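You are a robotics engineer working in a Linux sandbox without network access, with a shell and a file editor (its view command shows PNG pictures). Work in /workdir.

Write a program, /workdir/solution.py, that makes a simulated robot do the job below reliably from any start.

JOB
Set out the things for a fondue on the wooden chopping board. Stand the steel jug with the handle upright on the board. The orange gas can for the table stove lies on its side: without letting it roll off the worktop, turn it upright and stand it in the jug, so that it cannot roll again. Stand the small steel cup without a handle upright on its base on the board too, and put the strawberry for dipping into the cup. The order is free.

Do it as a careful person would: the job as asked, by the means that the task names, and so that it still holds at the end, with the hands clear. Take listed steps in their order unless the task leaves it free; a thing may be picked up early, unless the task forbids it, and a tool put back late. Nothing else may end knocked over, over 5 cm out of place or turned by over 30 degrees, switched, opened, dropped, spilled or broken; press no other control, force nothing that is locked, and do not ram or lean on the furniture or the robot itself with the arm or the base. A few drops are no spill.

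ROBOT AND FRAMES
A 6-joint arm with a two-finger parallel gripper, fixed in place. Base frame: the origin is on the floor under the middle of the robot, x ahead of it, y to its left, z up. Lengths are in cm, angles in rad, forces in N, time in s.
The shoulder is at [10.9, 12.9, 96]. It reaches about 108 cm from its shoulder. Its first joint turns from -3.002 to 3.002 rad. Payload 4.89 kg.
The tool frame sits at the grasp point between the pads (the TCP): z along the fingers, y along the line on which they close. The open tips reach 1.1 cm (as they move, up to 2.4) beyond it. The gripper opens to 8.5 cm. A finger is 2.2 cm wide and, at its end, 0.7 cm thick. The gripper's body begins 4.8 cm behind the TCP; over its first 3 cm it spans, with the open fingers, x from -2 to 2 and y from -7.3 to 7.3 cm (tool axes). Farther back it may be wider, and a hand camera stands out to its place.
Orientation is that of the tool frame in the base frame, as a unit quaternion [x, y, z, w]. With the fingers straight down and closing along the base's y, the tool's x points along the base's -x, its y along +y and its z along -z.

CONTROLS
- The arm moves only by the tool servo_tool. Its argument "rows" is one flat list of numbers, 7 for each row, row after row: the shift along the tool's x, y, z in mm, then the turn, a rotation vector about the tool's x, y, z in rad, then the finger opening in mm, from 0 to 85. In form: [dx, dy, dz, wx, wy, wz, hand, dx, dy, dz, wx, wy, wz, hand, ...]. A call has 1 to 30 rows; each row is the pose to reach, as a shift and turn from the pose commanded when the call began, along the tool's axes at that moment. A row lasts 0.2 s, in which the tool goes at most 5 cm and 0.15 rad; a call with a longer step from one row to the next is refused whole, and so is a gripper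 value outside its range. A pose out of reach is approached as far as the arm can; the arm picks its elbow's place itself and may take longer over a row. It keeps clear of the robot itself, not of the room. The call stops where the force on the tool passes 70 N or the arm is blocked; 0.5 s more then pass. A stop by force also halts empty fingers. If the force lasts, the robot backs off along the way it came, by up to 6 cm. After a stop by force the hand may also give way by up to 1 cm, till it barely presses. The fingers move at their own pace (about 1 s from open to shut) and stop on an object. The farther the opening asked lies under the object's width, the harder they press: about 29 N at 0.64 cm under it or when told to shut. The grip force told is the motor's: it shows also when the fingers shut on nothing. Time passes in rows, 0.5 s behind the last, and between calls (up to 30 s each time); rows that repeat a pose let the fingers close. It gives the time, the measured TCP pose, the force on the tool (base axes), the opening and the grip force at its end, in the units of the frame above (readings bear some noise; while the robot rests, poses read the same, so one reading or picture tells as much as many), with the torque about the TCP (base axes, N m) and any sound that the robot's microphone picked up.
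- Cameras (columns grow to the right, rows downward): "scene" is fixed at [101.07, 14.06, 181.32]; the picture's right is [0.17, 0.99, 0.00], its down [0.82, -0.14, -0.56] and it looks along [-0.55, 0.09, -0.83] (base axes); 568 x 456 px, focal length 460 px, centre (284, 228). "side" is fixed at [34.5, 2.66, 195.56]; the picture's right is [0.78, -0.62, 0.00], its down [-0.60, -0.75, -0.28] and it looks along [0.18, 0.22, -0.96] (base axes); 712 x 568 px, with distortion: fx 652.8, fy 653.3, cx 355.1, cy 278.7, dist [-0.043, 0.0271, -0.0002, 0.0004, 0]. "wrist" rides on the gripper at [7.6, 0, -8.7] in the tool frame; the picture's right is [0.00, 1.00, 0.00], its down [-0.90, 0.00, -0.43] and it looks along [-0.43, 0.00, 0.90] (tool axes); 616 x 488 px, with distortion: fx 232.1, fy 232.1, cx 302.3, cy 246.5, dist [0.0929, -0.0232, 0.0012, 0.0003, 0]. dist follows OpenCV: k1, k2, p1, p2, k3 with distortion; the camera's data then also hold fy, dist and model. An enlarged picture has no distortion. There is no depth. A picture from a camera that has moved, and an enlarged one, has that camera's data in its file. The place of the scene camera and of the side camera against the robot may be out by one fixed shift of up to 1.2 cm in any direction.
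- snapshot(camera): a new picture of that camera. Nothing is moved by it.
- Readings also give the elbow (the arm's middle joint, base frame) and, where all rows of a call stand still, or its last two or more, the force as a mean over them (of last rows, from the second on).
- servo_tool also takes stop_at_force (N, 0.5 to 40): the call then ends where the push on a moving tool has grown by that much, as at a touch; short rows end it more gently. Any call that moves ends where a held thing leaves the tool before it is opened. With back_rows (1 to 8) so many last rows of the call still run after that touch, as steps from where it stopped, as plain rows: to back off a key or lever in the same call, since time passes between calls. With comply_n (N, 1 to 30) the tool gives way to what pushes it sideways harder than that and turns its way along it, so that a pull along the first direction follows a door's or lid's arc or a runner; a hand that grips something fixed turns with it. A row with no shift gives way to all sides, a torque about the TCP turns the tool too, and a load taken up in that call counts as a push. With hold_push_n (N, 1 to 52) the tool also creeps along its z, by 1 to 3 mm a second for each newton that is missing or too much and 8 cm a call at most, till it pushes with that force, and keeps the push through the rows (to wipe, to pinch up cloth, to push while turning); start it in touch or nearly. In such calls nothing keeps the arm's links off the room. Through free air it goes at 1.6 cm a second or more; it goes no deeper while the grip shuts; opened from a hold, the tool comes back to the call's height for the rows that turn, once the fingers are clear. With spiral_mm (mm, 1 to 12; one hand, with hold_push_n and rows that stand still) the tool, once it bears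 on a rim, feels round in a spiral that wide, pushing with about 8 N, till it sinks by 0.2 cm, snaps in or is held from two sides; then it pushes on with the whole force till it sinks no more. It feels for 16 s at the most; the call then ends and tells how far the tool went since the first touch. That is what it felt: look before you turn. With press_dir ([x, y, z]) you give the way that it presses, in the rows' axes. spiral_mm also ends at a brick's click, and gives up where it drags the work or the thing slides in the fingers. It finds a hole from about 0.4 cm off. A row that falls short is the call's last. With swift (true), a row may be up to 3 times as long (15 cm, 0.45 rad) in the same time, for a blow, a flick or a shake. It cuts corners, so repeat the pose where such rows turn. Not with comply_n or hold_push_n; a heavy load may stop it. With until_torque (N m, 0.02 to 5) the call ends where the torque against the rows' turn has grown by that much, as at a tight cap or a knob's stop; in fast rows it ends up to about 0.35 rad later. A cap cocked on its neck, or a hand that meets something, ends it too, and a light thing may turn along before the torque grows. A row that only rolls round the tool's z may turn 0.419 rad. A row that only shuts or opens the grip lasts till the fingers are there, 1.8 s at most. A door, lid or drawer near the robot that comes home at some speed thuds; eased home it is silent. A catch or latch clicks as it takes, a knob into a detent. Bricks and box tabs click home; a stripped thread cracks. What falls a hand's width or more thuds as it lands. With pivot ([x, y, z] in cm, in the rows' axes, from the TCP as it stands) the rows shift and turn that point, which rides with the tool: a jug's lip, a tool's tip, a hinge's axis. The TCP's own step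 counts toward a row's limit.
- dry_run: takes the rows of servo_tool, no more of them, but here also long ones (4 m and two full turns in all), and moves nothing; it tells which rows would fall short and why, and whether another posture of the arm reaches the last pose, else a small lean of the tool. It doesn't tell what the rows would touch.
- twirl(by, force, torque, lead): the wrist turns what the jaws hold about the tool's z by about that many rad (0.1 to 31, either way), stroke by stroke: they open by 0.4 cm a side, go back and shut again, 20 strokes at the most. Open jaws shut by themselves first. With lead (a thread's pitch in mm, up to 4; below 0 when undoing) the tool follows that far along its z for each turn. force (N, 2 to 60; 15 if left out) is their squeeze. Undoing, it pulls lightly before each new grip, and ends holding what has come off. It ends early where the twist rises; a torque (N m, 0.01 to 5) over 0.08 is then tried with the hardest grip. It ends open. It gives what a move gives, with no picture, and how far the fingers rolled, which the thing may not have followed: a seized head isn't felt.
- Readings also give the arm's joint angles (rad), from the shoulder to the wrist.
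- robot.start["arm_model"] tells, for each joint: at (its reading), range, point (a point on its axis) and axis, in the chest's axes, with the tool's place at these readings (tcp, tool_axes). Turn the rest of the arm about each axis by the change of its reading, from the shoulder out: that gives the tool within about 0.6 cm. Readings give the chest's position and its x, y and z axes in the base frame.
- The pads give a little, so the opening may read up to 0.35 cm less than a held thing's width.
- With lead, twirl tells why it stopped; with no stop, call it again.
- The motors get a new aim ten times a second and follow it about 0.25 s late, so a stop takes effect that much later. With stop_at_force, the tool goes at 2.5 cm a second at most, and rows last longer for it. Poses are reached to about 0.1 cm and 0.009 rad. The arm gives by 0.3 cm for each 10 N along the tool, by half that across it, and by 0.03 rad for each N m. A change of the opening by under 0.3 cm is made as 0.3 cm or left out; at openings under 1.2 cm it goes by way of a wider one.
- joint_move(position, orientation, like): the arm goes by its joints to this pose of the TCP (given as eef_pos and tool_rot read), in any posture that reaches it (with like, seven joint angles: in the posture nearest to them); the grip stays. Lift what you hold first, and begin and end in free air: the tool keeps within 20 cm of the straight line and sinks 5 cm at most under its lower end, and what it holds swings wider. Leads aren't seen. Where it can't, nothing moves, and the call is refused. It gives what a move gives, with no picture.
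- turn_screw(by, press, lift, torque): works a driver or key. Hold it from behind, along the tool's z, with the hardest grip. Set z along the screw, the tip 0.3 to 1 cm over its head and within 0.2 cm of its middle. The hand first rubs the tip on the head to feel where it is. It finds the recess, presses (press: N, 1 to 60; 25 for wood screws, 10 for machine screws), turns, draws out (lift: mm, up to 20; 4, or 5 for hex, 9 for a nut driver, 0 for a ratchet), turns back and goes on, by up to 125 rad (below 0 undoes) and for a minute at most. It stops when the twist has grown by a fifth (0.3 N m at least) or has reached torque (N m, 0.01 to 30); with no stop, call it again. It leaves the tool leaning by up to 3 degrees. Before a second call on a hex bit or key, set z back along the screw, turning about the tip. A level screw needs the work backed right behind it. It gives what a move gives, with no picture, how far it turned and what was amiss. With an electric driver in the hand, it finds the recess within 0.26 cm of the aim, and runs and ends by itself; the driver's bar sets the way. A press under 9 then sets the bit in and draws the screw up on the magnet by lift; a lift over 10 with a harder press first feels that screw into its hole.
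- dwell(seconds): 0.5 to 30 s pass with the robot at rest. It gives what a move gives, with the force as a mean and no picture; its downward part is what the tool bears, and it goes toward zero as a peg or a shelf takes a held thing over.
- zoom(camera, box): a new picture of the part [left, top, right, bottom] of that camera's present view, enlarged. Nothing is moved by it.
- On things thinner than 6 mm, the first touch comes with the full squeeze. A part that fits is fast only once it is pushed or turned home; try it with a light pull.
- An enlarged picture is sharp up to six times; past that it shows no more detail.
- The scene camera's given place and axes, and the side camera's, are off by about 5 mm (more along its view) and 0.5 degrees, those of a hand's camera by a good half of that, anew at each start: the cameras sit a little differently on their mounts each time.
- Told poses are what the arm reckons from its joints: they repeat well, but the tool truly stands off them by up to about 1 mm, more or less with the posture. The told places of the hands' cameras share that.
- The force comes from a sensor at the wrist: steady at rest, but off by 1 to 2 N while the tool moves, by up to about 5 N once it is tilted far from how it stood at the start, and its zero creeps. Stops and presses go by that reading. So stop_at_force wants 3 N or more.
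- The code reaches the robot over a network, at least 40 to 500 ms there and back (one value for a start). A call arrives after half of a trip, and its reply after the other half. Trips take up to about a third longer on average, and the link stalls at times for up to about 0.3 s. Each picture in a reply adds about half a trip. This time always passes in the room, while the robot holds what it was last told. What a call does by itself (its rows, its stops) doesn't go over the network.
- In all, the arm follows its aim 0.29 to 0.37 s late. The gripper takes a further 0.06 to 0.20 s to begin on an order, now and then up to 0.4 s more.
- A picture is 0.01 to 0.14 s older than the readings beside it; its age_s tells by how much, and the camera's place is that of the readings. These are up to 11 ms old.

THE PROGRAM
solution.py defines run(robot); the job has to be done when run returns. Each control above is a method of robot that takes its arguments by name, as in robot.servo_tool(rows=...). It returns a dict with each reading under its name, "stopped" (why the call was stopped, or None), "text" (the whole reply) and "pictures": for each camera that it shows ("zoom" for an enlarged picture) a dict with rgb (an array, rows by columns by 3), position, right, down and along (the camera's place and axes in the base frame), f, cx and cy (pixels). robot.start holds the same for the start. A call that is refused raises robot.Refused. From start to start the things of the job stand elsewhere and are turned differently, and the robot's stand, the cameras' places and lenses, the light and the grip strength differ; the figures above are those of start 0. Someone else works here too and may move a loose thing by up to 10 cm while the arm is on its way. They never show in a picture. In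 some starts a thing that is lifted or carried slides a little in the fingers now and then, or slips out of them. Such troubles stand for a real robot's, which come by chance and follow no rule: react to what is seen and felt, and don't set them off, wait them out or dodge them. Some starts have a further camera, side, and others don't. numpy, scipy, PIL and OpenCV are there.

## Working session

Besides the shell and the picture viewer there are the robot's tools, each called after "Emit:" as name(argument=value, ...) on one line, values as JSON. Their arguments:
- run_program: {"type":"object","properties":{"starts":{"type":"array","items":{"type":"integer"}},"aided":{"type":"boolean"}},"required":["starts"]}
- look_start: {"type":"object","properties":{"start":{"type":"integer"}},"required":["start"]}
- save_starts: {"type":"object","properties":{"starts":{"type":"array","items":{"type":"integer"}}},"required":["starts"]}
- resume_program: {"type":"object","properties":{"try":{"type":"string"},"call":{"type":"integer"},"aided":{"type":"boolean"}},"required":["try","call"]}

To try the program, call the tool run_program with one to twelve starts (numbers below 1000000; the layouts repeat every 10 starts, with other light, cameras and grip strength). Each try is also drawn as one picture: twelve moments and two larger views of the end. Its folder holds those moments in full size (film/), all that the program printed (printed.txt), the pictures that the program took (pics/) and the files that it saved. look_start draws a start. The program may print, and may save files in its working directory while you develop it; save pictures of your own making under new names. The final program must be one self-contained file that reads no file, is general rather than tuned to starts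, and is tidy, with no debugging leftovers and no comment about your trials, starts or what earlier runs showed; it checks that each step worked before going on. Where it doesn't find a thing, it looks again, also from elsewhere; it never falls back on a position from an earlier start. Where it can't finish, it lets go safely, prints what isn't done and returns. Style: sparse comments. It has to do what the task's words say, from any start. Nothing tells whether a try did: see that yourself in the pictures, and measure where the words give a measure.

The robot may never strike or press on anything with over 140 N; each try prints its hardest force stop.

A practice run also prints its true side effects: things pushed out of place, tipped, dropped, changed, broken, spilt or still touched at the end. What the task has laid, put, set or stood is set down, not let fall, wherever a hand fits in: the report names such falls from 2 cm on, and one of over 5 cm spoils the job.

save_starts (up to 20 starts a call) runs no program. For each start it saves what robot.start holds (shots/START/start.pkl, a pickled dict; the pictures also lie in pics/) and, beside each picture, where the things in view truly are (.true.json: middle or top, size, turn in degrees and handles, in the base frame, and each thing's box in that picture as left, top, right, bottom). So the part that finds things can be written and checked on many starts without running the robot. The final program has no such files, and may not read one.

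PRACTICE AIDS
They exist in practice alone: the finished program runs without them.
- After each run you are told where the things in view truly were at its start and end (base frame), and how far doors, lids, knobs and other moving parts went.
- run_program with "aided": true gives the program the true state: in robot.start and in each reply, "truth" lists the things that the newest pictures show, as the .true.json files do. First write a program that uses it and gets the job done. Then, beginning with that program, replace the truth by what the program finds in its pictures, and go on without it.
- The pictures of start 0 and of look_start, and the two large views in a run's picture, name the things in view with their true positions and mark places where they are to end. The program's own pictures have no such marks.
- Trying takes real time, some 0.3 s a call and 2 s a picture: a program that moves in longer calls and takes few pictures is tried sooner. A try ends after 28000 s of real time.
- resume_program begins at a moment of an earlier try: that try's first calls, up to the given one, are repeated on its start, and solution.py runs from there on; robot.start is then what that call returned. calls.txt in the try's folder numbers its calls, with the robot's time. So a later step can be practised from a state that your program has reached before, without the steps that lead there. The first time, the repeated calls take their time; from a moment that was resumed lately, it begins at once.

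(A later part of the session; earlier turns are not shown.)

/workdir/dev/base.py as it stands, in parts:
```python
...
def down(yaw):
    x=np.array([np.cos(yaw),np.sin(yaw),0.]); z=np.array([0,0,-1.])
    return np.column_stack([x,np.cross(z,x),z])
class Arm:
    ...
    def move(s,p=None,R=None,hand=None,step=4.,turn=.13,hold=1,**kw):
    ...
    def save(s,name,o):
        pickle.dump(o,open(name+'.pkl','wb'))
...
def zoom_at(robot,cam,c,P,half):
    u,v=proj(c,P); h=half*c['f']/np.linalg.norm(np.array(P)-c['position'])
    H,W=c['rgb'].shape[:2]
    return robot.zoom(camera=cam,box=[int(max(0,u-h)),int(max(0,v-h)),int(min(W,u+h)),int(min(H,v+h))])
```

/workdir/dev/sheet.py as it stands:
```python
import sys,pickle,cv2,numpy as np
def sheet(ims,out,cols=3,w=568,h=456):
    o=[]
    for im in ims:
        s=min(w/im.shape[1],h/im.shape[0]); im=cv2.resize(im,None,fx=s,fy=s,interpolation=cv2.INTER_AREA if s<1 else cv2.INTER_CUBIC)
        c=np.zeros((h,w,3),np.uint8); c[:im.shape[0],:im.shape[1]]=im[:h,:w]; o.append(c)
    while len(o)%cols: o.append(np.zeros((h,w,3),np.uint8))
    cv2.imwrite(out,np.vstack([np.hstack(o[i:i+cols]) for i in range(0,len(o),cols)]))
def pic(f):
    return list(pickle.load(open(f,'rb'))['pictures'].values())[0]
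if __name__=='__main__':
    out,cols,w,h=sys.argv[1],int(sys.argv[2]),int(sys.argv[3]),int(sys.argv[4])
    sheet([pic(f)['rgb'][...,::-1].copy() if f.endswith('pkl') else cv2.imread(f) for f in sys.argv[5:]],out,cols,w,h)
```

View /workdir/v/a.png

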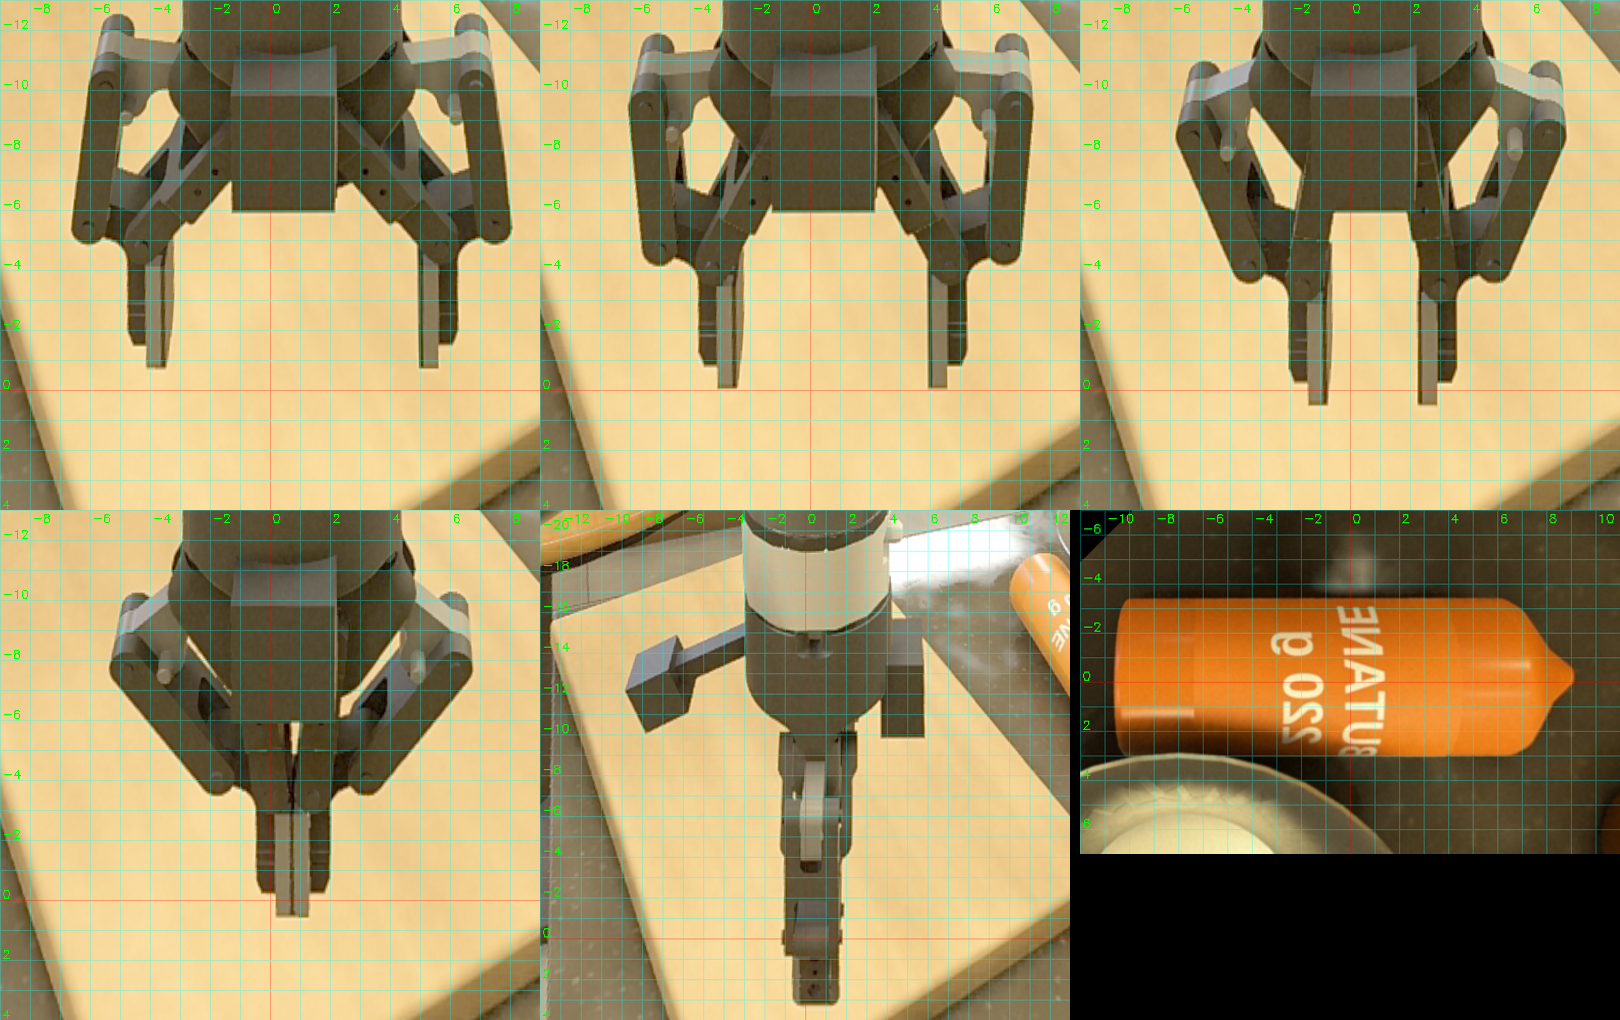

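```bash
cd /workdir; python3 - <<'EOF'
import pickle,numpy as np
for s in range(20):
    d=pickle.load(open(f'shots/{s}/start.pkl','rb')); o=[]
    for c in ('scene','side'):
        p=d['pictures'][c]; P=p['position']+p['along']*(90.5-p['position'][2])/p['along'][2]
        o.append((P[:2].round().tolist(),round(np.degrees(np.arctan2(P[1],P[0]-6)))))
    print(s,o,end=' | ' if s%2==0 else '\n')
EOF
cat > dev/e2.py <<'EOF'
def run(robot):
    a=Arm(robot); T={}; log=[]
    def upd(o):
        tr=o.get('truth') or []
        for t in (tr['things'] if isinstance(tr,dict) else tr): T[t['name']]=t
    def snap(tag,P=None,half=0):
        o=robot.snapshot(camera='wrist'); upd(o); c=o['pictures']['wrist']
        log.append(dict(tag=tag,pic=c,truth=o.get('truth'),p=a.p,R=a.R,open=a.o['opening']))
        if P is not None:
            o=zoom_at(robot,'wrist',c,P,half); log.append(dict(tag=tag+'_z',pic=o['pictures']['zoom'],truth=o.get('truth'),p=a.p,R=a.R,open=a.o['opening']))
        pickle.dump(log,open('log.pkl','wb'))
    def say(t):
        o=a.o; print(t,o['time'],o['eef_pos'],'F',o.get('mean force',o['wrist_force']),'T',o['ft_torque'],'op',o['opening'],o['gripper_force'],o['stopped'],np.round(o['joint angles'],2).tolist())
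    def pos(n):
        t=T[n]; c=np.array(t.get('centre',t.get('top')),float)
        if n=='steel jug':
            y=np.radians(t['yaw']); c-=2.05*np.array([np.cos(y),np.sin(y),0])
        return c
    def az(p): return np.arctan2(p[1],p[0]-6)
    upd(robot.start)
    a.move([a.p[0],a.p[1],135])
    for r,ph in ((45,5),(45,30),(45,55),(68,55),(68,30),(68,5)):
        ph=np.radians(ph); a.move([6+r*np.cos(ph),r*np.sin(ph),135],down(ph+np.pi)); snap('survey')
    B=pos('chopping board'); y=np.radians(T['chopping board']['yaw']); L=np.array([np.cos(y),np.sin(y),0])
    if L[0]<0: L=-L
    Jg=B-4*L; Cg=B+12*L
    # jug
    J=pos('steel jug'); yaw=az(J)+np.pi
    for dy,tl in ((-1.2,.0),(1.2,0.),(0,0.35)):
        R=down(yaw+dy)@Rot.from_rotvec([0,tl,0]).as_matrix()
        a.move(np.r_[J[:2],102.5]-18*R[:,2],R); snap('calib',np.r_[J[:2],102.5],10)
    J=pos('steel jug'); h=np.radians(T['steel jug']['yaw']); g=-np.array([np.cos(h),np.sin(h),0])
    yaw=min((h+np.pi/2,h-np.pi/2),key=lambda w:abs((w-az(J))%(2*np.pi)-np.pi)); R=down(yaw)
    a.move(np.r_[(J+4.6*g)[:2],120],R,hand=35)
    a.move(np.r_[(J+4.6*g)[:2],109]); snap('jug_near',np.r_[J[:2],102.5],9)
    J=pos('steel jug')
    a.move(np.r_[(J+4.6*g)[:2],109])
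    a.move(np.r_[(J+4.6*g)[:2],102.2],stop_at_force=8); say('down')
    a.move(hand=0,hold=2); say('grip'); snap('jug_grip')
    a.move(a.p+[0,0,10],hold=3); say('lift'); snap('jug_lift')
    a.move(np.r_[(Jg+4.6*g)[:2],a.p[2]],hold=3); say('carry'); snap('jug_carry')
    a.move(a.p-[0,0,6]); a.move(a.p-[0,0,2.5],step=.2,stop_at_force=4); say('set')
    a.move(hand=35); a.move(a.p+[0,0,15]); say('up'); snap('jug_done')
    # can
    C=pos('butane cartridge'); y=np.radians(T['butane cartridge']['yaw']); ax=np.array([np.sin(y),-np.cos(y),0]); side=np.array([-np.cos(y),-np.sin(y),0])
    R0=down(np.arctan2(-ax[1],-ax[0])); t=np.radians(28)
    R=Rot.from_rotvec(np.cross([0,0,1],ax)*t).as_matrix()@R0
    a.move(np.r_[C[:2],122],R0,hand=85); snap('can_high',C,13)
    C=pos('butane cartridge'); G=C+4.6*ax
    a.move(G+[0,0,24],R); a.move(G+[0,0,9],R); snap('can_near',C,12)
    C=pos('butane cartridge'); G=C+4.6*ax
    a.move(G+[0,0,9]); a.move(G,stop_at_force=8); say('down')
    a.move(hand=0,hold=2); say('grip'); snap('can_grip')
    a.move(a.p+2.2*side+[0,0,2.6],step=1); a.move(a.p+2*side+[0,0,4],step=2,hold=3); say('lift'); snap('can_lift')
    J=pos('steel jug')
    U=Rot.from_rotvec(np.cross(ax,[0,0,1])*np.pi/2).as_matrix()@R
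    a.move(np.r_[(a.p+6*side)[:2],112])
    a.move(np.r_[a.p[:2],122],U,hold=3); say('upright'); snap('can_up')
    a.move(np.r_[J[:2],122],hold=3); say('over'); snap('can_over')
    o=robot.snapshot(camera='scene'); upd(o); print(T['butane cartridge'])
    a.move(np.r_[J[:2],109],step=.5,stop_at_force=5); say('in')
    a.move(np.r_[J[:2],106],step=.2,stop_at_force=4); say('set');snap('can_in')
    a.move(hand=80); a.move(a.p-7*a.R[:,2]); a.move(a.p+[0,0,12]); say('up')
    # cup
    K=pos('steel cup'); R=down(az(K)+np.pi)
    a.move(np.r_[K[:2],122],R,hand=85); snap('cup_high',np.r_[K[:2],98.3],8)
    K=pos('steel cup');a.move(np.r_[K[:2],104]); snap('cup_near',np.r_[K[:2],98.3],7)
    K=pos('steel cup');a.move(np.r_[K[:2],104]); a.move(np.r_[K[:2],97.8],stop_at_force=8); say('down')
    a.move(hand=0,hold=2); say('grip'); snap('cup_grip')
    a.move(a.p+[0,0,5],hold=3); say('lift'); snap('cup_lift')
    a.move(np.r_[Cg[:2],a.p[2]],hold=3); say('carry'); snap('cup_carry')
    a.move(a.p-[0,0,3.5],step=.2,stop_at_force=4); say('set')
    a.move(hand=85); a.move(a.p+[0,0,18]); say('up'); snap('cup_done')
    # strawberry
    S=pos('strawberry'); y=np.radians(T['strawberry']['yaw'])
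    yaw=min((y+np.pi/2,y-np.pi/2),key=lambda w:abs((w-az(S))%(2*np.pi)-np.pi)); R=down(yaw)
    a.move(np.r_[S[:2],118],R,hand=50); snap('straw_high',S,5)
    S=pos('strawberry'); a.move(np.r_[S[:2],100]); snap('straw_near',S,4)
    S=pos('strawberry'); a.move(np.r_[S[:2],100]); a.move(np.r_[S[:2],90.5+2.35+.7],stop_at_force=8); say('down')
    for hnd in (32,29,26):
        a.move(hand=hnd,hold=2); say('grip')
    snap('straw_grip')
    a.move(a.p+[0,0,12],hold=3); say('lift'); snap('straw_lift')
    K=pos('steel cup')
    a.move(np.r_[K[:2],a.p[2]],hold=3); say('carry'); snap('straw_over')
    a.move(np.r_[K[:2],100.5]); a.move(np.r_[K[:2],97.5],step=.2,stop_at_force=4); say('set')
    a.move(hand=36); say('open'); a.move(a.p+[0,0,18]); say('up'); snap('done',np.r_[K[:2],97],7)
EOF
cat dev/base.py dev/e2.py > solution.py
```

```text
0 [([41.0, 24.0], 35), ([54.0, 27.0], 29)] | 1 [([51.0, 36.0], 38), ([51.0, 22.0], 26)]
2 [([36.0, 39.0], 52), ([41.0, 27.0], 38)] | 3 [([41.0, 11.0], 18), ([45.0, 13.0], 18)]
4 [([41.0, 38.0], 47), ([43.0, 31.0], 39)] | 5 [([38.0, 12.0], 21), ([42.0, 17.0], 25)]
6 [([56.0, 9.0], 10), ([59.0, 29.0], 29)] | 7 [([52.0, 40.0], 41), ([49.0, 22.0], 27)]
8 [([32.0, 7.0], 15), ([45.0, 25.0], 33)] | 9 [([58.0, 34.0], 34), ([58.0, 23.0], 24)]
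10 [([37.0, 22.0], 35), ([51.0, 22.0], 26)] | 11 [([47.0, 10.0], 14), ([50.0, 19.0], 23)]
12 [([33.0, 44.0], 58), ([47.0, 33.0], 39)] | 13 [([37.0, 13.0], 22), ([44.0, 14.0], 20)]
14 [([42.0, 35.0], 45), ([39.0, 24.0], 36)] | 15 [([44.0, 36.0], 43), ([43.0, 16.0], 23)]
16 [([62.0, 47.0], 40), ([64.0, 24.0], 22)] | 17 [([47.0, 14.0], 19), ([53.0, 23.0], 26)]
18 [([38.0, 31.0], 44), ([46.0, 24.0], 30)] | 19 [([53.0, 23.0], 26), ([54.0, 19.0], 22)]
```

Emit:
run_program(starts=[4], aided=true)

```text
start 4: the program ran to its end; ended at 138 s after 105 calls; force stops 0; side effects: strawberry broken; cup is still touched; picture: runs/003_start4/film.png
truly, at the start (base frame, cm): steel jug middle [71.6, 21.6, 96.5], turned 141.0 degrees; chopping board top [33.0, 36.4, 92.9], turned -33.0 degrees; butane cartridge middle [52.9, 54.6, 93.7], turned 45.0 degrees; jug top [73.2, 20.3, 90.9], turned 141.0 degrees; steel cup middle [66.4, 8.6, 94.4], turned 126.0 degrees; strawberry middle [50.1, -2.8, 91.5], turned -125.0 degrees; chopping board middle [33.0, 36.4, 91.7], turned -33.0 degrees; sesame oil bottle middle [69.3, 49.5, 102.0], turned -106.0 degrees
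truly, at the end (base frame, cm): steel jug middle [28.5, 39.3, 99.0], turned 140.0 degrees; chopping board top [33.0, 36.4, 92.9], turned -33.0 degrees; butane cartridge middle [30.0, 37.9, 102.6], turned 45.0 degrees; jug top [30.1, 37.9, 93.4], turned 140.0 degrees; steel cup middle [43.1, 30.0, 114.8], turned 122.0 degrees; strawberry middle [50.1, -2.7, 91.5], turned -124.0 degrees; chopping board middle [33.0, 36.4, 91.7], turned -33.0 degrees; sesame oil bottle middle [69.3, 49.5, 102.0], turned -106.0 degrees; soy sauce bottle middle [80.0, 47.3, 100.5], turned -100.0 degrees
truly, parts that move: top island spatula drawer slides from 0 (shut) to 610 (open) mm: 0 at the start, 0 to 0 on the way, 0 at the end
-0.6, 0.4] T [0.11, 0.02, 0.1] op 8.03 0.1 None [1.26, 0.22, 0.0, 1.28, 0.79, 2.48, 2.39]
down 93.6 [66.43, 8.63, 97.77] F [-0.2, -0.3, -0.1] T [0.03, 0.01, 0.03] op 8.51 0.2 None [-0.08, 0.31, 0.0, 1.64, 1.96, 1.57, -0.22]
grip 95.4 [66.4, 8.63, 97.82] F [-0.15, -0.48, 0.36] T [0.05, -0.02, 0.02] op 6.66 34.3 None [-0.08, 0.31, 0.0, 1.64, 1.96, 1.57, -0.22]
lift 97.1 [66.41, 8.64, 102.79] F [0.1, -0.08, -0.56] T [0.0, 0.08, -0.01] op 6.66 34.7 None [-0.08, 0.27, 0.0, 1.56, 1.83, 1.57, -0.22]
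carry 100.1 [43.14, 29.91, 102.79] F [0.26, 0.1, -0.71] T [0.07, 0.12, 0.02] op 6.66 34.6 None [0.39, -0.04, 0.0, 1.91, 1.88, 1.57, 0.25]
set 103.8 [43.11, 29.98, 100.36] F [-0.2, -0.5, 0.1] T [0.08, -0.01, 0.01] op 6.66 34.0 stopped in row 15: the force on the tool changed by as much as was asked; the commanded pose now lies on the row's line, as far along as the tool got [0.39, -0.02, 0.0, 1.96, 1.94, 1.57, 0.25]
up 107.0 [43.05, 29.96, 118.33] F [0.2, 0.0, -0.7] T [0.0, 0.04, -0.01] op 8.51 0.0 None [0.39, -0.08, 0.0, 1.55, 1.48, 1.57, 0.25]
down 116.6 [50.09, -2.79, 93.51] F [0.0, -0.2, 0.1] T [0.03, 0.01, 0.02] op 5.06 0.1 None [-0.37, -0.02, 0.0, 2.15, 2.12, 1.57, 0.25]
grip 118.2 [50.09, -2.79, 93.51] F [-0.18, -0.26, 0.08] T [0.03, -0.01, 0.02] op 3.23 0.0 None [-0.37, -0.02, 0.0, 2.15, 2.12, 1.57, 0.25]
grip 119.4 [50.09, -2.79, 93.51] F [-0.19, -0.24, 0.09] T [0.06, 0.0, 0.02] op 2.91 0.0 None [-0.37, -0.02, 0.0, 2.15, 2.12, 1.57, 0.25]
grip 121.0 [50.09, -2.79, 93.54] F [-0.25, -0.29, 0.3] T [0.06, -0.03, 0.02] op 2.62 0.0 stopped in row 3: the held thing left the tool; the commanded pose is now the measured one [-0.37, -0.02, 0.0, 2.15, 2.12, 1.57, 0.25]
lift 123.2 [50.07, -2.78, 105.52] F [-0.25, 0.06, 0.19] T [0.02, 0.01, -0.01] op 2.59 0.1 None [-0.37, -0.14, 0.0, 1.93, 1.78, 1.57, 0.25]
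carry 126.3 [43.21, 29.96, 105.54] F [0.23, 0.24, -0.09] T [0.07, 0.06, 0.02] op 2.59 0.0 None [0.39, -0.05, 0.0, 1.85, 1.79, 1.57, 1.01]
set 130.2 [43.23, 29.99, 99.21] F [0.3, -0.4, 0.7] T [0.08, 0.06, 0.0] op 2.59 0.0 stopped in row 10: the force on the tool changed by as much as was asked; the commanded pose now lies on the row's line, as far along as the tool got [0.39, -0.0, 0.0, 1.97, 1.96, 1.57, 1.01]
open 136.0 [43.22, 29.99, 99.33] F [0.0, -0.38, 2.34] T [0.03, 0.06, 0.0] op 3.2 0.1 None [0.39, -0.01, 0.0, 1.97, 1.96, 1.57, 1.01]
up 137.8 [43.21, 30.0, 117.21] F [0.4, 0.1, -1.0] T [-0.01, 0.09, -0.01] op 3.2 0.0 None [0.39, -0.07, 0.0, 1.57, 1.49, 1.57, 1.01]
```

```bash
cd /workdir; head -14 runs/003_start4/printed.txt | cut -c1-260
```

```text
down 30.2 [76.76, 17.5, 102.24] F [0.1, 0.3, 0.0] T [-0.04, 0.05, 0.0] op 3.55 0.1 None [0.06, 0.57, 0.0, 1.14, 1.71, 1.57, -0.83]
grip 32.0 [76.68, 17.51, 102.41] F [-0.38, 0.65, 2.07] T [0.36, 0.41, 0.0] op 0.61 33.8 None [0.05, 0.57, 0.0, 1.13, 1.69, 1.56, -0.83]
lift 33.9 [76.67, 17.52, 112.18] F [-0.1, -0.17, -0.57] T [0.0, 0.0, 0.02] op 0.61 33.5 None [0.06, 0.56, 0.0, 0.9, 1.46, 1.57, -0.83]
carry 37.6 [33.12, 35.49, 112.38] F [-0.13, 0.19, -1.16] T [-0.01, 0.03, 0.01] op 0.61 33.3 None [0.61, -0.16, 0.0, 1.76, 1.61, 1.57, -0.27]
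set 41.2 [33.18, 35.54, 105.26] F [0.5, -0.4, -1.1] T [0.04, 0.07, 0.01] op 0.61 33.6 stopped in row 9: the force on the tool changed by as much as was asked; the commanded pose now lies on the row's line, as far along as the tool got [0.61, -0.13, 0.0, 1.92, 
up 44.3 [33.13, 35.51, 120.26] F [0.3, -0.3, -0.4] T [0.07, 0.06, 0.0] op 3.49 0.0 None [0.61, -0.14, 0.0, 1.55, 1.41, 1.57, -0.27]
down 56.9 [56.15, 51.39, 93.64] F [0.0, 0.0, 0.2] T [0.02, 0.02, 0.0] op 8.51 0.0 None [0.45, 0.62, 0.0, 1.31, 1.76, 1.11, 1.2]
grip 58.7 [56.15, 51.39, 93.66] F [0.04, 0.2, 0.33] T [-0.02, 0.0, 0.02] op 6.37 33.6 None [0.45, 0.62, 0.0, 1.31, 1.76, 1.11, 1.2]
lift 62.3 [53.19, 48.4, 100.23] F [0.25, 0.3, -3.48] T [-0.15, 0.0, 0.03] op 6.37 33.5 None [0.44, 0.47, 0.0, 1.37, 1.67, 1.12, 1.18]
upright 67.8 [49.05, 44.18, 121.95] F [-1.02, -0.96, -2.8] T [0.1, -0.02, 0.14] op 6.37 33.2 None [0.92, 0.37, 0.0, 1.2, 1.31, 2.63, 1.86]
over 70.2 [30.03, 37.9, 121.99] F [-1.51, -0.91, -2.46] T [0.15, 0.03, 0.1] op 6.37 33.3 None [1.15, 0.11, 0.0, 1.44, 0.96, 2.54, 2.25]
{'name': 'butane cartridge', 'centre': [30.0, 37.8, 117.5], 'size': [6.4, 18.5, 6.4], 'yaw': 45.0, 'tilt': 90, 'foot_top_z': [108.2, 126.8]}
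in 76.4 [30.06, 38.04, 108.96] F [-1.0, -0.2, -2.5] T [0.11, 0.01, 0.12] op 6.37 33.9 None [1.15, 0.16, 0.0, 1.73, 1.29, 2.54, 2.25]
set 79.2 [30.15, 38.08, 107.19] F [-0.7, -0.3, -2.4] T [0.14, 0.07, 0.11] op 6.37 33.2 stopped in row 11: the force on the tool changed by as much as was asked; the commanded pose now lies on the row's line, as far along as the tool got [1.15, 0.17, 0.0, 1.76,
```

View /workdir/runs/003_start4/film.png

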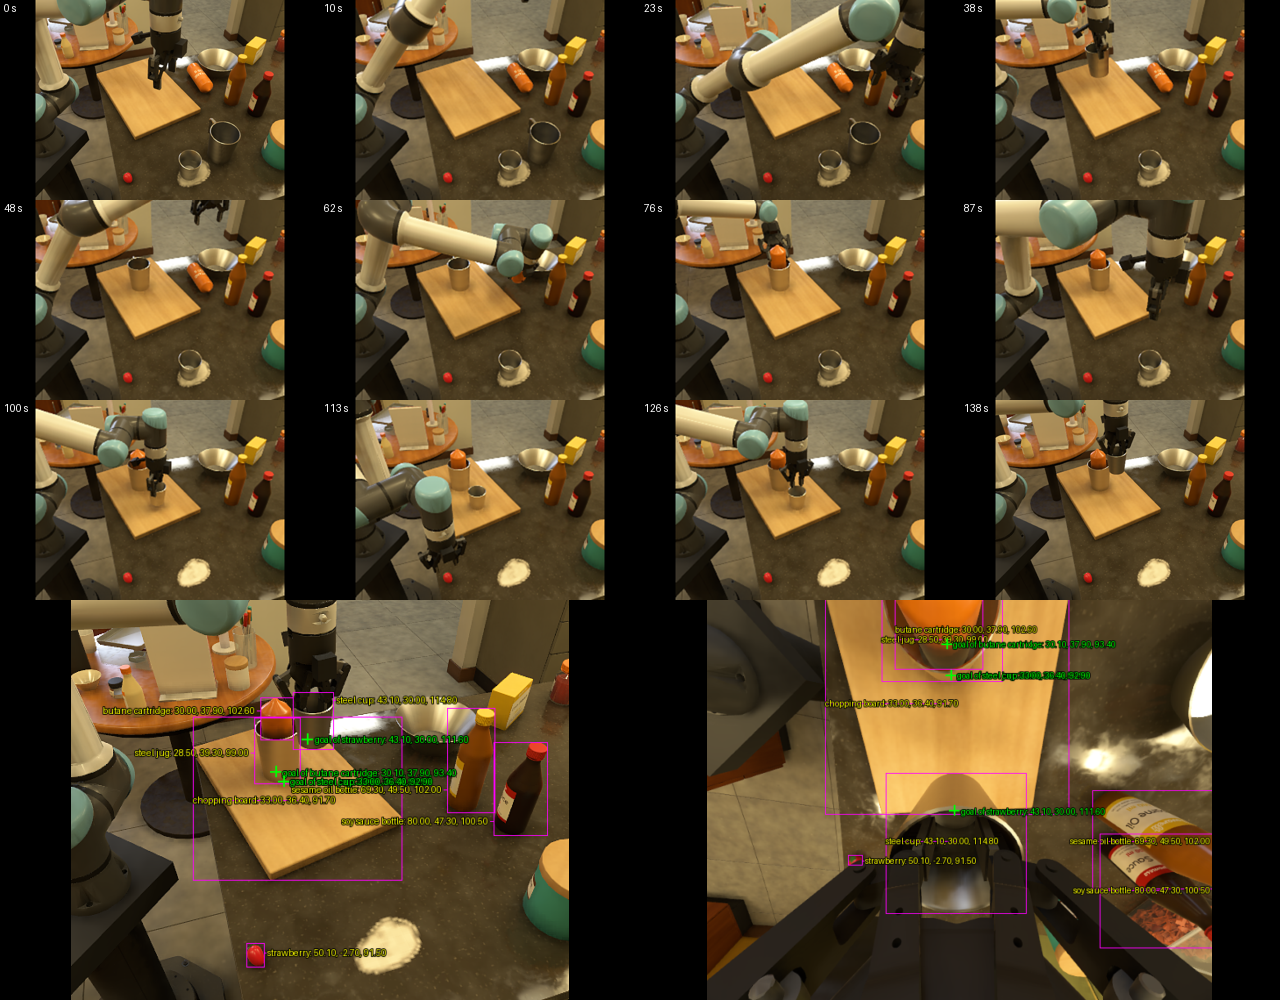

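```bash
cd /workdir; cat > dev/e3.py <<'EOF'
def run(robot):
    a=Arm(robot); tr=robot.start['truth']; T={t['name']:t for t in (tr['things'] if isinstance(tr,dict) else tr)}
    def az(p): return np.arctan2(p[1],p[0]-6)
    def say(t):
        o=a.o; print(t,o['time'],'F',o.get('mean force',o['wrist_force']),'op',o['opening'],o['gripper_force'],o['stopped'])
    S=np.array(T['strawberry']['centre']); y=np.radians(T['strawberry']['yaw'])
    yaw=min((y+np.pi/2,y-np.pi/2),key=lambda w:abs((w-az(S))%(2*np.pi)-np.pi)); R=down(yaw)
    a.move(np.r_[S[:2],118],R,hand=50); a.move(np.r_[S[:2],100])
    c=robot.snapshot(camera='wrist')['pictures']['wrist']; a.save('s0',zoom_at(robot,'wrist',c,S,4))
    a.move(np.r_[S[:2],90.5+2.35+.7],stop_at_force=8)
    c=robot.snapshot(camera='wrist')['pictures']['wrist']; a.save('s1',zoom_at(robot,'wrist',c,S,4))
    for w in np.arange(29.4,25.5,-.2):
        a.move(hand=w+4,hold=0); a.move(hand=w,hold=2); say('%.1f'%w)
        if a.o['stopped']: break
    c=robot.snapshot(camera='wrist')['pictures']['wrist']; a.save('s2',zoom_at(robot,'wrist',c,S,4))
    a.move(hand=50); a.move(a.p+[0,0,10])
    c=robot.snapshot(camera='wrist')['pictures']['wrist']; a.save('s3',zoom_at(robot,'wrist',c,S,4))
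EOF
cat dev/base.py dev/e3.py > solution.py
```

```text
(no output)
```

Emit:
run_program(starts=[4,1], aided=true)

```text
start 4: the program ran to its end; ended at 62 s after 51 calls; force stops 0; side effects: strawberry broken; picture: runs/004_start4/film.png
truly, at the start (base frame, cm): steel jug middle [71.6, 21.6, 96.5], turned 141.0 degrees; chopping board top [33.0, 36.4, 92.9], turned -33.0 degrees; butane cartridge middle [52.9, 54.6, 93.7], turned 45.0 degrees; jug top [73.2, 20.3, 90.9], turned 141.0 degrees; steel cup middle [66.4, 8.6, 94.4], turned 126.0 degrees; strawberry middle [50.1, -2.8, 91.5], turned -125.0 degrees; chopping board middle [33.0, 36.4, 91.7], turned -33.0 degrees; sesame oil bottle middle [69.3, 49.5, 102.0], turned -106.0 degrees
truly, at the end (base frame, cm): steel jug middle [71.6, 21.6, 96.5], turned 141.0 degrees; chopping board top [33.0, 36.4, 92.9], turned -33.0 degrees; butane cartridge middle [52.9, 54.6, 93.7], turned 45.0 degrees; jug top [73.2, 20.3, 90.9], turned 141.0 degrees; steel cup middle [66.4, 8.6, 94.4], turned 126.0 degrees; strawberry middle [50.2, -2.7, 91.5], turned -124.0 degrees; top island spatula drawer middle [60.1, 21.9, 69.4], slid to 0.0 (shut 0.0, open 61.0); chopping board middle [33.0, 36.4, 91.7], turned -33.0 degrees
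truly, parts that move: top island spatula drawer slides from 0 (shut) to 610 (open) mm: 0 at the start, 0 to 0 on the way, 0 at the end
29.4 9.9 F [-0.05, -0.2, 0.33] op 2.91 0.1 None
29.2 12.7 F [-0.02, -0.24, 0.29] op 2.91 0.0 None
29.0 15.5 F [-0.04, -0.23, 0.27] op 2.91 0.1 None
28.8 18.3 F [0.0, -0.23, 0.27] op 2.91 0.2 None
28.6 20.9 F [0.01, -0.23, 0.29] op 2.85 0.1 None
28.4 23.1 F [-0.01, -0.21, 0.3] op 2.85 0.0 None
28.2 25.6 F [0.0, -0.25, 0.29] op 2.85 0.1 None
28.0 28.4 F [-0.02, -0.23, 0.28] op 2.85 0.1 None
27.8 31.4 F [-0.04, -0.22, 0.24] op 2.85 0.1 None
27.6 34.0 F [-0.03, -0.25, 0.3] op 2.75 0.0 None
27.4 36.3 F [0.0, -0.23, 0.22] op 2.75 0.1 None
27.2 39.6 F [0.04, -0.23, 0.25] op 2.75 0.5 None
27.0 42.4 F [0.01, -0.22, 0.27] op 2.75 0.0 None
26.8 45.0 F [0.0, -0.24, 0.32] op 2.72 1.3 None
26.6 47.8 F [0.02, -0.2, 0.21] op 2.72 0.6 None
26.4 50.4 F [-0.01, -0.25, 0.24] op 2.69 1.2 None
26.2 53.2 F [-0.02, -0.22, 0.38] op 2.72 0.8 None
26.0 55.3 F [0.0, -0.22, 0.47] op 2.69 2.5 None
25.8 58.4 F [-0.16, -0.16, 1.27] op 2.85 0.5 stopped in row 3: the held thing left the tool; the commanded pose is now the measured one

start 1: the program ran to its end; ended at 67 s after 53 calls; force stops 0; side effects: none; picture: runs/004_start1/film.png
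truly, at the start (base frame, cm): steel jug middle [83.1, 21.7, 96.5], turned 45.0 degrees; chopping board top [39.7, 31.2, 92.9], turned -38.0 degrees; butane cartridge middle [61.0, 46.5, 93.7], turned 45.0 degrees; jug top [81.7, 20.2, 90.9], turned 45.0 degrees; steel cup middle [67.2, 10.4, 94.4], turned 33.0 degrees; strawberry middle [83.8, 2.6, 91.5], turned -90.0 degrees
truly, at the end (base frame, cm): steel jug middle [83.1, 21.7, 96.5], turned 45.0 degrees; chopping board top [39.7, 31.2, 92.9], turned -38.0 degrees; butane cartridge middle [61.0, 46.5, 93.7], turned 45.0 degrees; jug top [81.7, 20.2, 90.9], turned 45.0 degrees; steel cup middle [67.2, 10.4, 94.4], turned 33.0 degrees; strawberry middle [83.9, 2.6, 91.5], turned -89.0 degrees; sea salt canister middle [100.0, 21.6, 96.5], turned -106.0 degrees; soy sauce bottle middle [88.0, 39.3, 100.5], turned -100.0 degrees; sesame oil bottle middle [77.4, 41.4, 102.0], turned -106.0 degrees; top island spatula drawer middle [63.6, 18.4, 69.4], slid to 0.0 (shut 0.0, open 61.0)
truly, parts that move: top island spatula drawer slides from 0 (shut) to 610 (open) mm: 0 at the start, 0 to 0 on the way, 0 at the end
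29.4 11.6 F [0.34, -0.63, -0.61] op 2.92 0.0 None
29.2 13.9 F [0.37, -0.63, -0.58] op 2.92 0.1 None
29.0 16.9 F [0.39, -0.63, -0.6] op 2.92 0.1 None
28.8 19.7 F [0.39, -0.61, -0.59] op 2.92 0.0 None
28.6 22.4 F [0.38, -0.62, -0.59] op 2.83 0.0 None
28.4 24.8 F [0.34, -0.63, -0.59] op 2.83 0.0 None
28.2 27.2 F [0.36, -0.66, -0.59] op 2.83 0.0 None
28.0 30.2 F [0.39, -0.66, -0.55] op 2.83 0.0 None
27.8 33.1 F [0.39, -0.65, -0.55] op 2.83 0.1 None
27.6 35.9 F [0.4, -0.69, -0.56] op 2.75 0.6 None
27.4 38.3 F [0.39, -0.66, -0.51] op 2.75 0.0 None
27.2 41.3 F [0.39, -0.69, -0.52] op 2.75 0.0 None
27.0 44.3 F [0.4, -0.66, -0.44] op 2.75 0.0 None
26.8 46.5 F [0.34, -0.69, -0.41] op 2.73 0.2 None
26.6 49.4 F [0.37, -0.69, -0.42] op 2.73 0.4 None
26.4 52.2 F [0.36, -0.67, -0.37] op 2.73 1.1 None
26.2 55.3 F [0.41, -0.67, -0.44] op 2.73 0.5 None
26.0 58.1 F [0.38, -0.72, -0.32] op 2.69 1.0 None
25.8 60.9 F [0.4, -0.68, -0.33] op 2.69 2.5 None
25.6 63.6 F [0.2, -0.59, -0.63] op 2.69 2.2 None
```

```bash
cd /workdir; python3 dev/sheet.py v/a.png 4 400 320 runs/004_start4/s?.pkl runs/004_start1/s?.pkl
```

```text
(no output)
```

View /workdir/v/a.png

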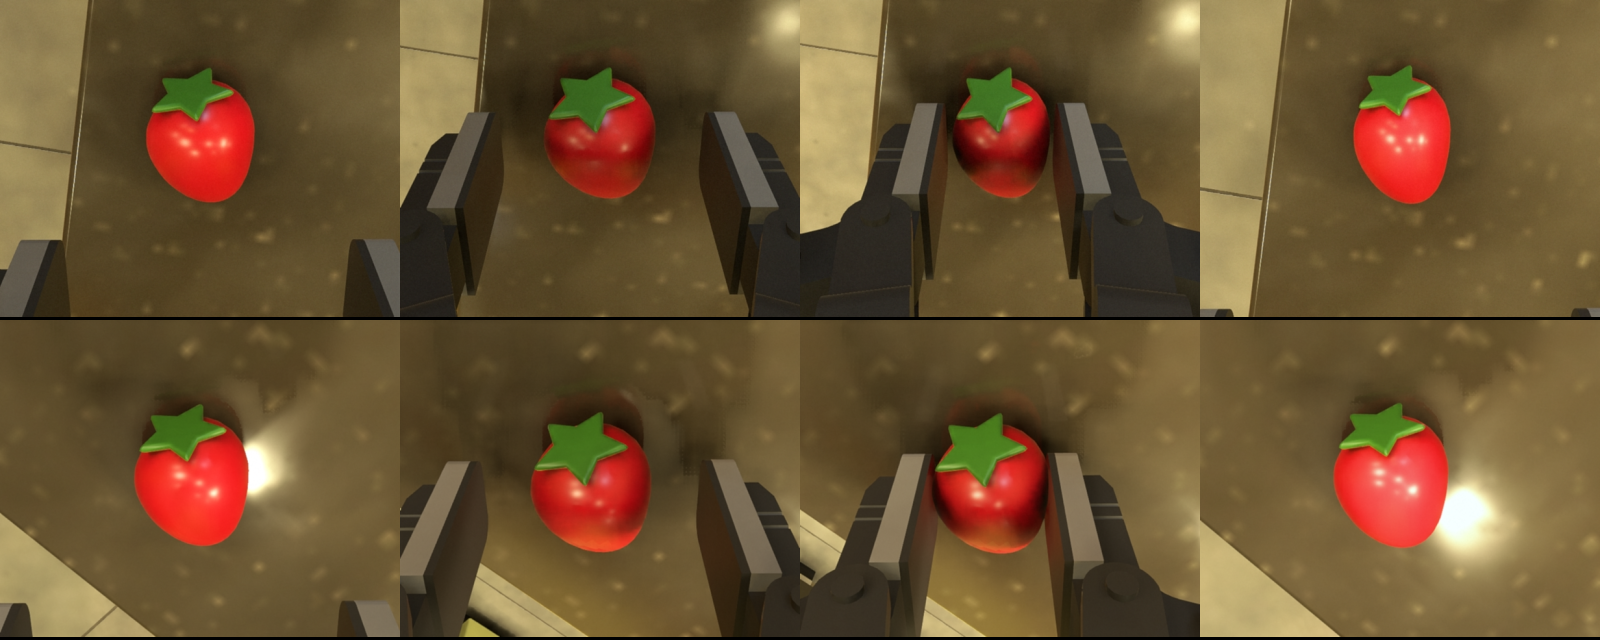

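```bash
cd /workdir; cat > dev/e3.py <<'EOF'
def run(robot):
    a=Arm(robot); tr=robot.start['truth']; T={t['name']:t for t in (tr['things'] if isinstance(tr,dict) else tr)}
    def az(p): return np.arctan2(p[1],p[0]-6)
    S=np.array(T['strawberry']['centre']); y=np.radians(T['strawberry']['yaw'])
    yaw=min((y+np.pi/2,y-np.pi/2),key=lambda w:abs((w-az(S))%(2*np.pi)-np.pi)); R=down(yaw+0.3)
    a.move(np.r_[S[:2],118],R,hand=50); a.move(np.r_[S[:2],100])
    G=np.r_[S[:2],90.5+2.35+.6]
    a.move(G,stop_at_force=8)
    a.move(hand=29,hold=2)
    c=robot.snapshot(camera='wrist')['pictures']['wrist']; a.save('s1',zoom_at(robot,'wrist',c,S,4))
    held=0; out=[]
    for w in np.arange(28.0,23.5,-.3):
        a.move(hand=w+3.5,hold=0); a.move(hand=w,hold=2); f=[a.o['gripper_force']]; op=a.o['opening']
        if a.o['stopped']: out.append('%.1f BROKE'%w); break
        for k in range(3): f.append(robot.dwell(seconds=.5)['gripper_force'])
        z=''
        if held<2:
            a.move(G+[0,0,1.2],step=.6); tr=robot.snapshot(camera='wrist')['truth']
            z=[t['centre'][2] for t in (tr['things'] if isinstance(tr,dict) else tr) if t['name']=='strawberry'][0]
            held+=z>92.2; f.append(a.o['gripper_force'])
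            a.move(G,step=.6)
        out.append('%.1f op %.2f f %s z %s'%(w,op,' '.join(map(str,f)),z))
    print(' | '.join(out))
    a.move(hand=50); a.move(a.p+[0,0,10])
EOF
cat dev/base.py dev/e3.py > solution.py
```

```text
(no output)
```

Emit:
run_program(starts=[4,11,23,35], aided=true)

```text
start 4: the program ran to its end; ended at 107 s after 89 calls; force stops 0; side effects: none; picture: runs/005_start4/film.png
truly, at the start (base frame, cm): steel jug middle [71.6, 21.6, 96.5], turned 141.0 degrees; chopping board top [33.0, 36.4, 92.9], turned -33.0 degrees; butane cartridge middle [52.9, 54.6, 93.7], turned 45.0 degrees; jug top [73.2, 20.3, 90.9], turned 141.0 degrees; steel cup middle [66.4, 8.6, 94.4], turned 126.0 degrees; strawberry middle [50.1, -2.8, 91.5], turned -125.0 degrees; chopping board middle [33.0, 36.4, 91.7], turned -33.0 degrees; sesame oil bottle middle [69.3, 49.5, 102.0], turned -106.0 degrees
truly, at the end (base frame, cm): steel jug middle [71.6, 21.6, 96.5], turned 141.0 degrees; chopping board top [33.0, 36.4, 92.9], turned -33.0 degrees; butane cartridge middle [52.9, 54.6, 93.7], turned 45.0 degrees; jug top [73.2, 20.3, 90.9], turned 141.0 degrees; steel cup middle [66.4, 8.6, 94.4], turned 126.0 degrees; strawberry middle [50.0, -2.8, 91.5], turned -124.0 degrees; top island spatula drawer middle [60.1, 21.9, 69.4], slid to 0.0 (shut 0.0, open 61.0); chopping board middle [33.0, 36.4, 91.7], turned -33.0 degrees
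truly, parts that move: top island spatula drawer slides from 0 (shut) to 610 (open) mm: 0 at the start, 0 to 0 on the way, 0 at the end
28.0 op 2.85 f 0.2 0.1 0.2 0.6 0.1 z 92.8 | 27.7 op 2.85 f 2.0 1.4 1.1 1.4 1.4 z 92.8 | 27.4 op 2.85 f 0.8 1.5 0.2 0.8 z  | 27.1 op 2.82 f 2.2 1.9 1.6 2.3 z  | 26.8 op 2.82 f 2.2 2.7 2.5 2.4 z  | 26.5 op 2.82 f 2.6 3.0 2.0 3.3 z  | 26.2 op 2.75 f 3.2 2.7 2.8 3.3 z  | 25.9 op 2.75 f 5.0 4.6 5.1 4.8 z  | 25.6 op 2.75 f 4.0 3.6 3.9 4.5 z  | 25.3 op 2.72 f 5.6 5.1 5.7 5.6 z  | 25.0 op 2.69 f 8.1 8.4 7.8 8.1 z  | 24.7 op 2.69 f 8.1 8.3 8.2 7.9 z  | 24.4 op 2.69 f 8.7 8.3 7.8 8.0 z  | 24.1 op 2.69 f 8.0 8.2 8.6 7.8 z  | 23.8 op 2.69 f 8.2 7.8 8.7 8.2 z

start 11: the program ran to its end; ended at 61 s after 41 calls; force stops 0; side effects: none; picture: runs/005_start11/film.png
truly, at the start (base frame, cm): steel jug middle [83.1, 21.6, 96.5], turned 45.0 degrees; chopping board top [39.7, 31.2, 92.9], turned -38.0 degrees; butane cartridge middle [61.0, 46.5, 93.7], turned 45.0 degrees; jug top [81.7, 20.2, 90.9], turned 45.0 degrees; steel cup middle [67.2, 10.4, 94.4], turned 33.0 degrees; strawberry middle [83.8, 2.6, 91.5], turned -90.0 degrees; chopping board middle [39.7, 31.2, 91.7], turned -38.0 degrees
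truly, at the end (base frame, cm): steel jug middle [83.1, 21.6, 96.5], turned 45.0 degrees; chopping board top [39.7, 31.2, 92.9], turned -38.0 degrees; butane cartridge middle [61.0, 46.5, 93.7], turned 45.0 degrees; jug top [81.7, 20.2, 90.9], turned 45.0 degrees; steel cup middle [67.2, 10.4, 94.4], turned 33.0 degrees; strawberry middle [83.9, 2.6, 91.5], turned -89.0 degrees; sea salt canister middle [100.1, 21.6, 96.5], turned -106.0 degrees; soy sauce bottle middle [88.0, 39.2, 100.5], turned -100.0 degrees; sesame oil bottle middle [77.4, 41.4, 102.0], turned -106.0 degrees
28.0 op 2.89 f 0.2 0.6 0.7 0.6 0.5 z 92.7 | 27.7 op 2.85 f 1.5 1.8 1.0 1.4 1.4 z 92.8 | 27.4 op 2.81 f 1.6 1.2 2.1 1.2 z  | 27.1 op 2.81 f 2.0 1.8 2.4 2.0 z  | 26.8 op 2.81 f 2.0 2.4 2.1 2.6 z  | 26.5 BROKE

start 23: the program ran to its end; ended at 38 s after 26 calls; force stops 0; side effects: none; picture: runs/005_start23/film.png
truly, at the start (base frame, cm): steel jug middle [73.8, 30.3, 96.5], turned -144.0 degrees; chopping board top [31.1, 35.9, 92.9], turned -43.0 degrees; butane cartridge middle [51.3, 46.1, 93.7], turned 45.0 degrees; jug top [75.5, 31.6, 90.9], turned -144.0 degrees; steel cup middle [83.3, 20.3, 94.4], turned 148.0 degrees; strawberry middle [57.7, 5.8, 91.5], turned 125.0 degrees
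truly, at the end (base frame, cm): steel jug middle [73.8, 30.3, 96.5], turned -144.0 degrees; chopping board top [31.1, 35.9, 92.9], turned -43.0 degrees; butane cartridge middle [51.3, 46.1, 93.7], turned 45.0 degrees; jug top [75.5, 31.6, 90.9], turned -144.0 degrees; steel cup middle [83.3, 20.3, 94.4], turned 148.0 degrees; strawberry middle [57.7, 5.8, 91.5], turned 125.0 degrees; top island spatula drawer middle [60.1, 29.0, 69.4], slid to 0.0 (shut 0.0, open 61.0); chopping board middle [31.1, 35.9, 91.7], turned -43.0 degrees
truly, parts that move: top island spatula drawer slides from 0 (shut) to 610 (open) mm: 0 at the start, 0 to 0 on the way, 0 at the end
28.0 op 2.84 f 0.1 0.1 0.2 0.1 0.3 z 92.7 | 27.7 op 2.84 f 1.8 1.8 1.9 1.9 1.4 z 92.8 | 27.4 BROKE

start 35: the program ran to its end; ended at 37 s after 26 calls; force stops 0; side effects: strawberry broken; picture: runs/005_start35/film.png
truly, at the start (base frame, cm): steel jug middle [71.7, 30.7, 96.5], turned 45.0 degrees; chopping board top [32.4, 37.3, 92.9], turned 130.0 degrees; butane cartridge middle [49.5, 55.5, 93.7], turned 45.0 degrees; jug top [70.2, 29.2, 90.9], turned 45.0 degrees; steel cup middle [71.8, -0.8, 94.4], turned -58.0 degrees; strawberry middle [60.8, -2.9, 91.5], turned -92.0 degrees
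truly, at the end (base frame, cm): steel jug middle [71.7, 30.7, 96.5], turned 45.0 degrees; chopping board top [32.4, 37.3, 92.9], turned 130.0 degrees; butane cartridge middle [49.5, 55.5, 93.7], turned 45.0 degrees; jug top [70.2, 29.2, 90.9], turned 45.0 degrees; steel cup middle [71.8, -0.8, 94.4], turned -58.0 degrees; strawberry middle [60.8, -2.9, 91.5], turned -92.0 degrees; sea salt canister middle [88.6, 30.6, 96.5], turned -106.0 degrees; top island spatula drawer middle [63.7, 25.4, 69.4], slid to 0.0 (shut 0.0, open 61.0)
truly, parts that move: top island spatula drawer slides from 0 (shut) to 610 (open) mm: 0 at the start, 0 to 0 on the way, 0 at the end
28.0 op 2.83 f 0.6 0.3 0.5 0.1 0.1 z 92.9 | 27.7 op 2.83 f 2.1 1.5 1.8 1.3 1.6 z 92.7 | 27.4 BROKE
```

```bash
cd /workdir; for s in 23 35; do tail -n 16 runs/005_start$s/calls.txt | cut -c1-220; done; ls runs/005_start35/pics runs/005_start35/film | tr '\n' ' '; python3 dev/sheet.py v/a.png 4 400 320 runs/005_start*/s1.pkl
```

```text
11 17.1 s dwell
12 18.7 s servo_tool
13 18.9 s snapshot
14 20.6 s servo_tool
15 22.3 s servo_tool
16 23.7 s servo_tool
17 24.9 s dwell
18 26.1 s dwell
19 27.3 s dwell
20 28.9 s servo_tool
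21 29.1 s snapshot
22 30.8 s servo_tool
23 32.5 s servo_tool
24 34.3 s servo_tool
25 35.9 s servo_tool
26 37.6 s servo_tool
11 16.9 s dwell
12 18.5 s servo_tool
13 18.6 s snapshot
14 20.3 s servo_tool
15 22.0 s servo_tool
16 23.4 s servo_tool
17 24.6 s dwell
18 25.7 s dwell
19 26.8 s dwell
20 28.4 s servo_tool
21 28.6 s snapshot
22 30.1 s servo_tool
23 31.8 s servo_tool
24 33.4 s servo_tool
25 35.0 s servo_tool
26 36.7 s servo_tool
runs/005_start35/film: 00_0s.png 01_8s.png 02_8s.png 03_13s.png 04_18s.png 05_18s.png 06_25s.png 07_25s.png 08_30s.png 09_37s.png 10_37s.png 11_37s.png  runs/005_start35/pics: 000_scene.json 000_scene.png 000_side.json 000_side.png 000_wrist.json 000_wrist.png 006_wrist.json 006_wrist.png 007_zoom.json 007_zoom.png 016_wrist.json 016_wrist.png 025_wrist.json 025_wrist.png 
```

View /workdir/v/a.png

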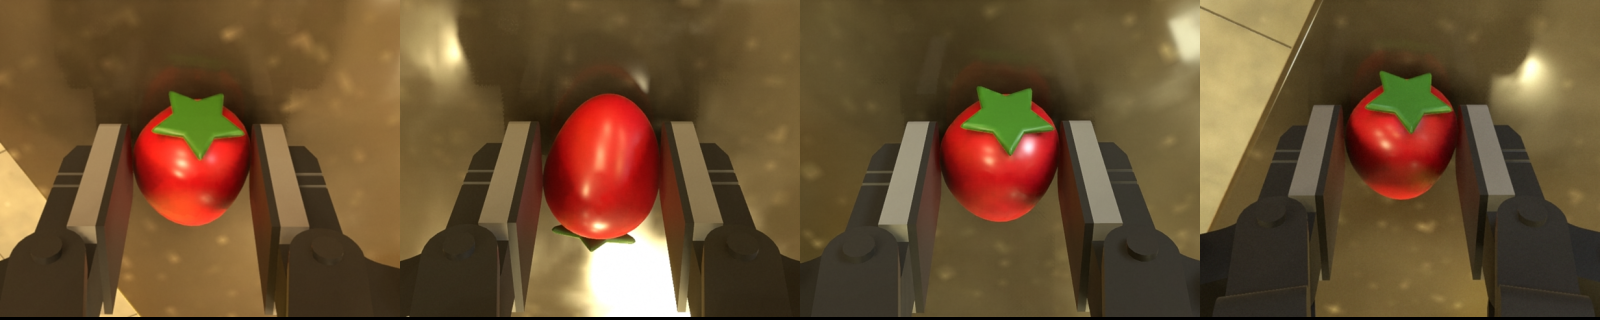

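```bash
cd /workdir; cat > dev/e3.py <<'EOF'
def run(robot):
    a=Arm(robot); tr=robot.start['truth']; T={t['name']:t for t in (tr['things'] if isinstance(tr,dict) else tr)}
    def az(p): return np.arctan2(p[1],p[0]-6)
    def truth():
        tr=robot.snapshot(camera='wrist')['truth']
        return [t for t in (tr['things'] if isinstance(tr,dict) else tr) if t['name']=='strawberry'][0]
    S=np.array(T['strawberry']['centre']); y=np.radians(T['strawberry']['yaw'])
    yaw=min((y+np.pi/2,y-np.pi/2),key=lambda w:abs((w-az(S))%(2*np.pi)-np.pi)); R=down(yaw+0.3)
    a.move(np.r_[S[:2],118],R,hand=50); a.move(np.r_[S[:2],100]); S=np.array(truth()['centre'])
    G=np.r_[S[:2],90.5+2.35+.6]
    a.move(G,stop_at_force=8)
    for w in (28.2,27.9,27.6,27.3,27.0,26.5,26,25,24):
        out=[]
        for k in range(5):
            a.move(hand=w+3.5,hold=0); s1=a.o['stopped']; a.move(hand=w,hold=2)
            out.append('%.2f/%.1f/%.1f%s%s'%(a.o['opening'],a.o['gripper_force'],a.o['mean force'][2],'o' if s1 else '','S' if a.o['stopped'] else ''))
        t=truth(); print(w,' '.join(out),t['size'],t['centre'],t['yaw'],t['tilt'])
        if t['size']!=T['strawberry']['size']: break
    a.move(hand=50); a.move(a.p+[0,0,10])
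EOF
cat dev/base.py dev/e3.py > solution.py
```

```text
(no output)
```

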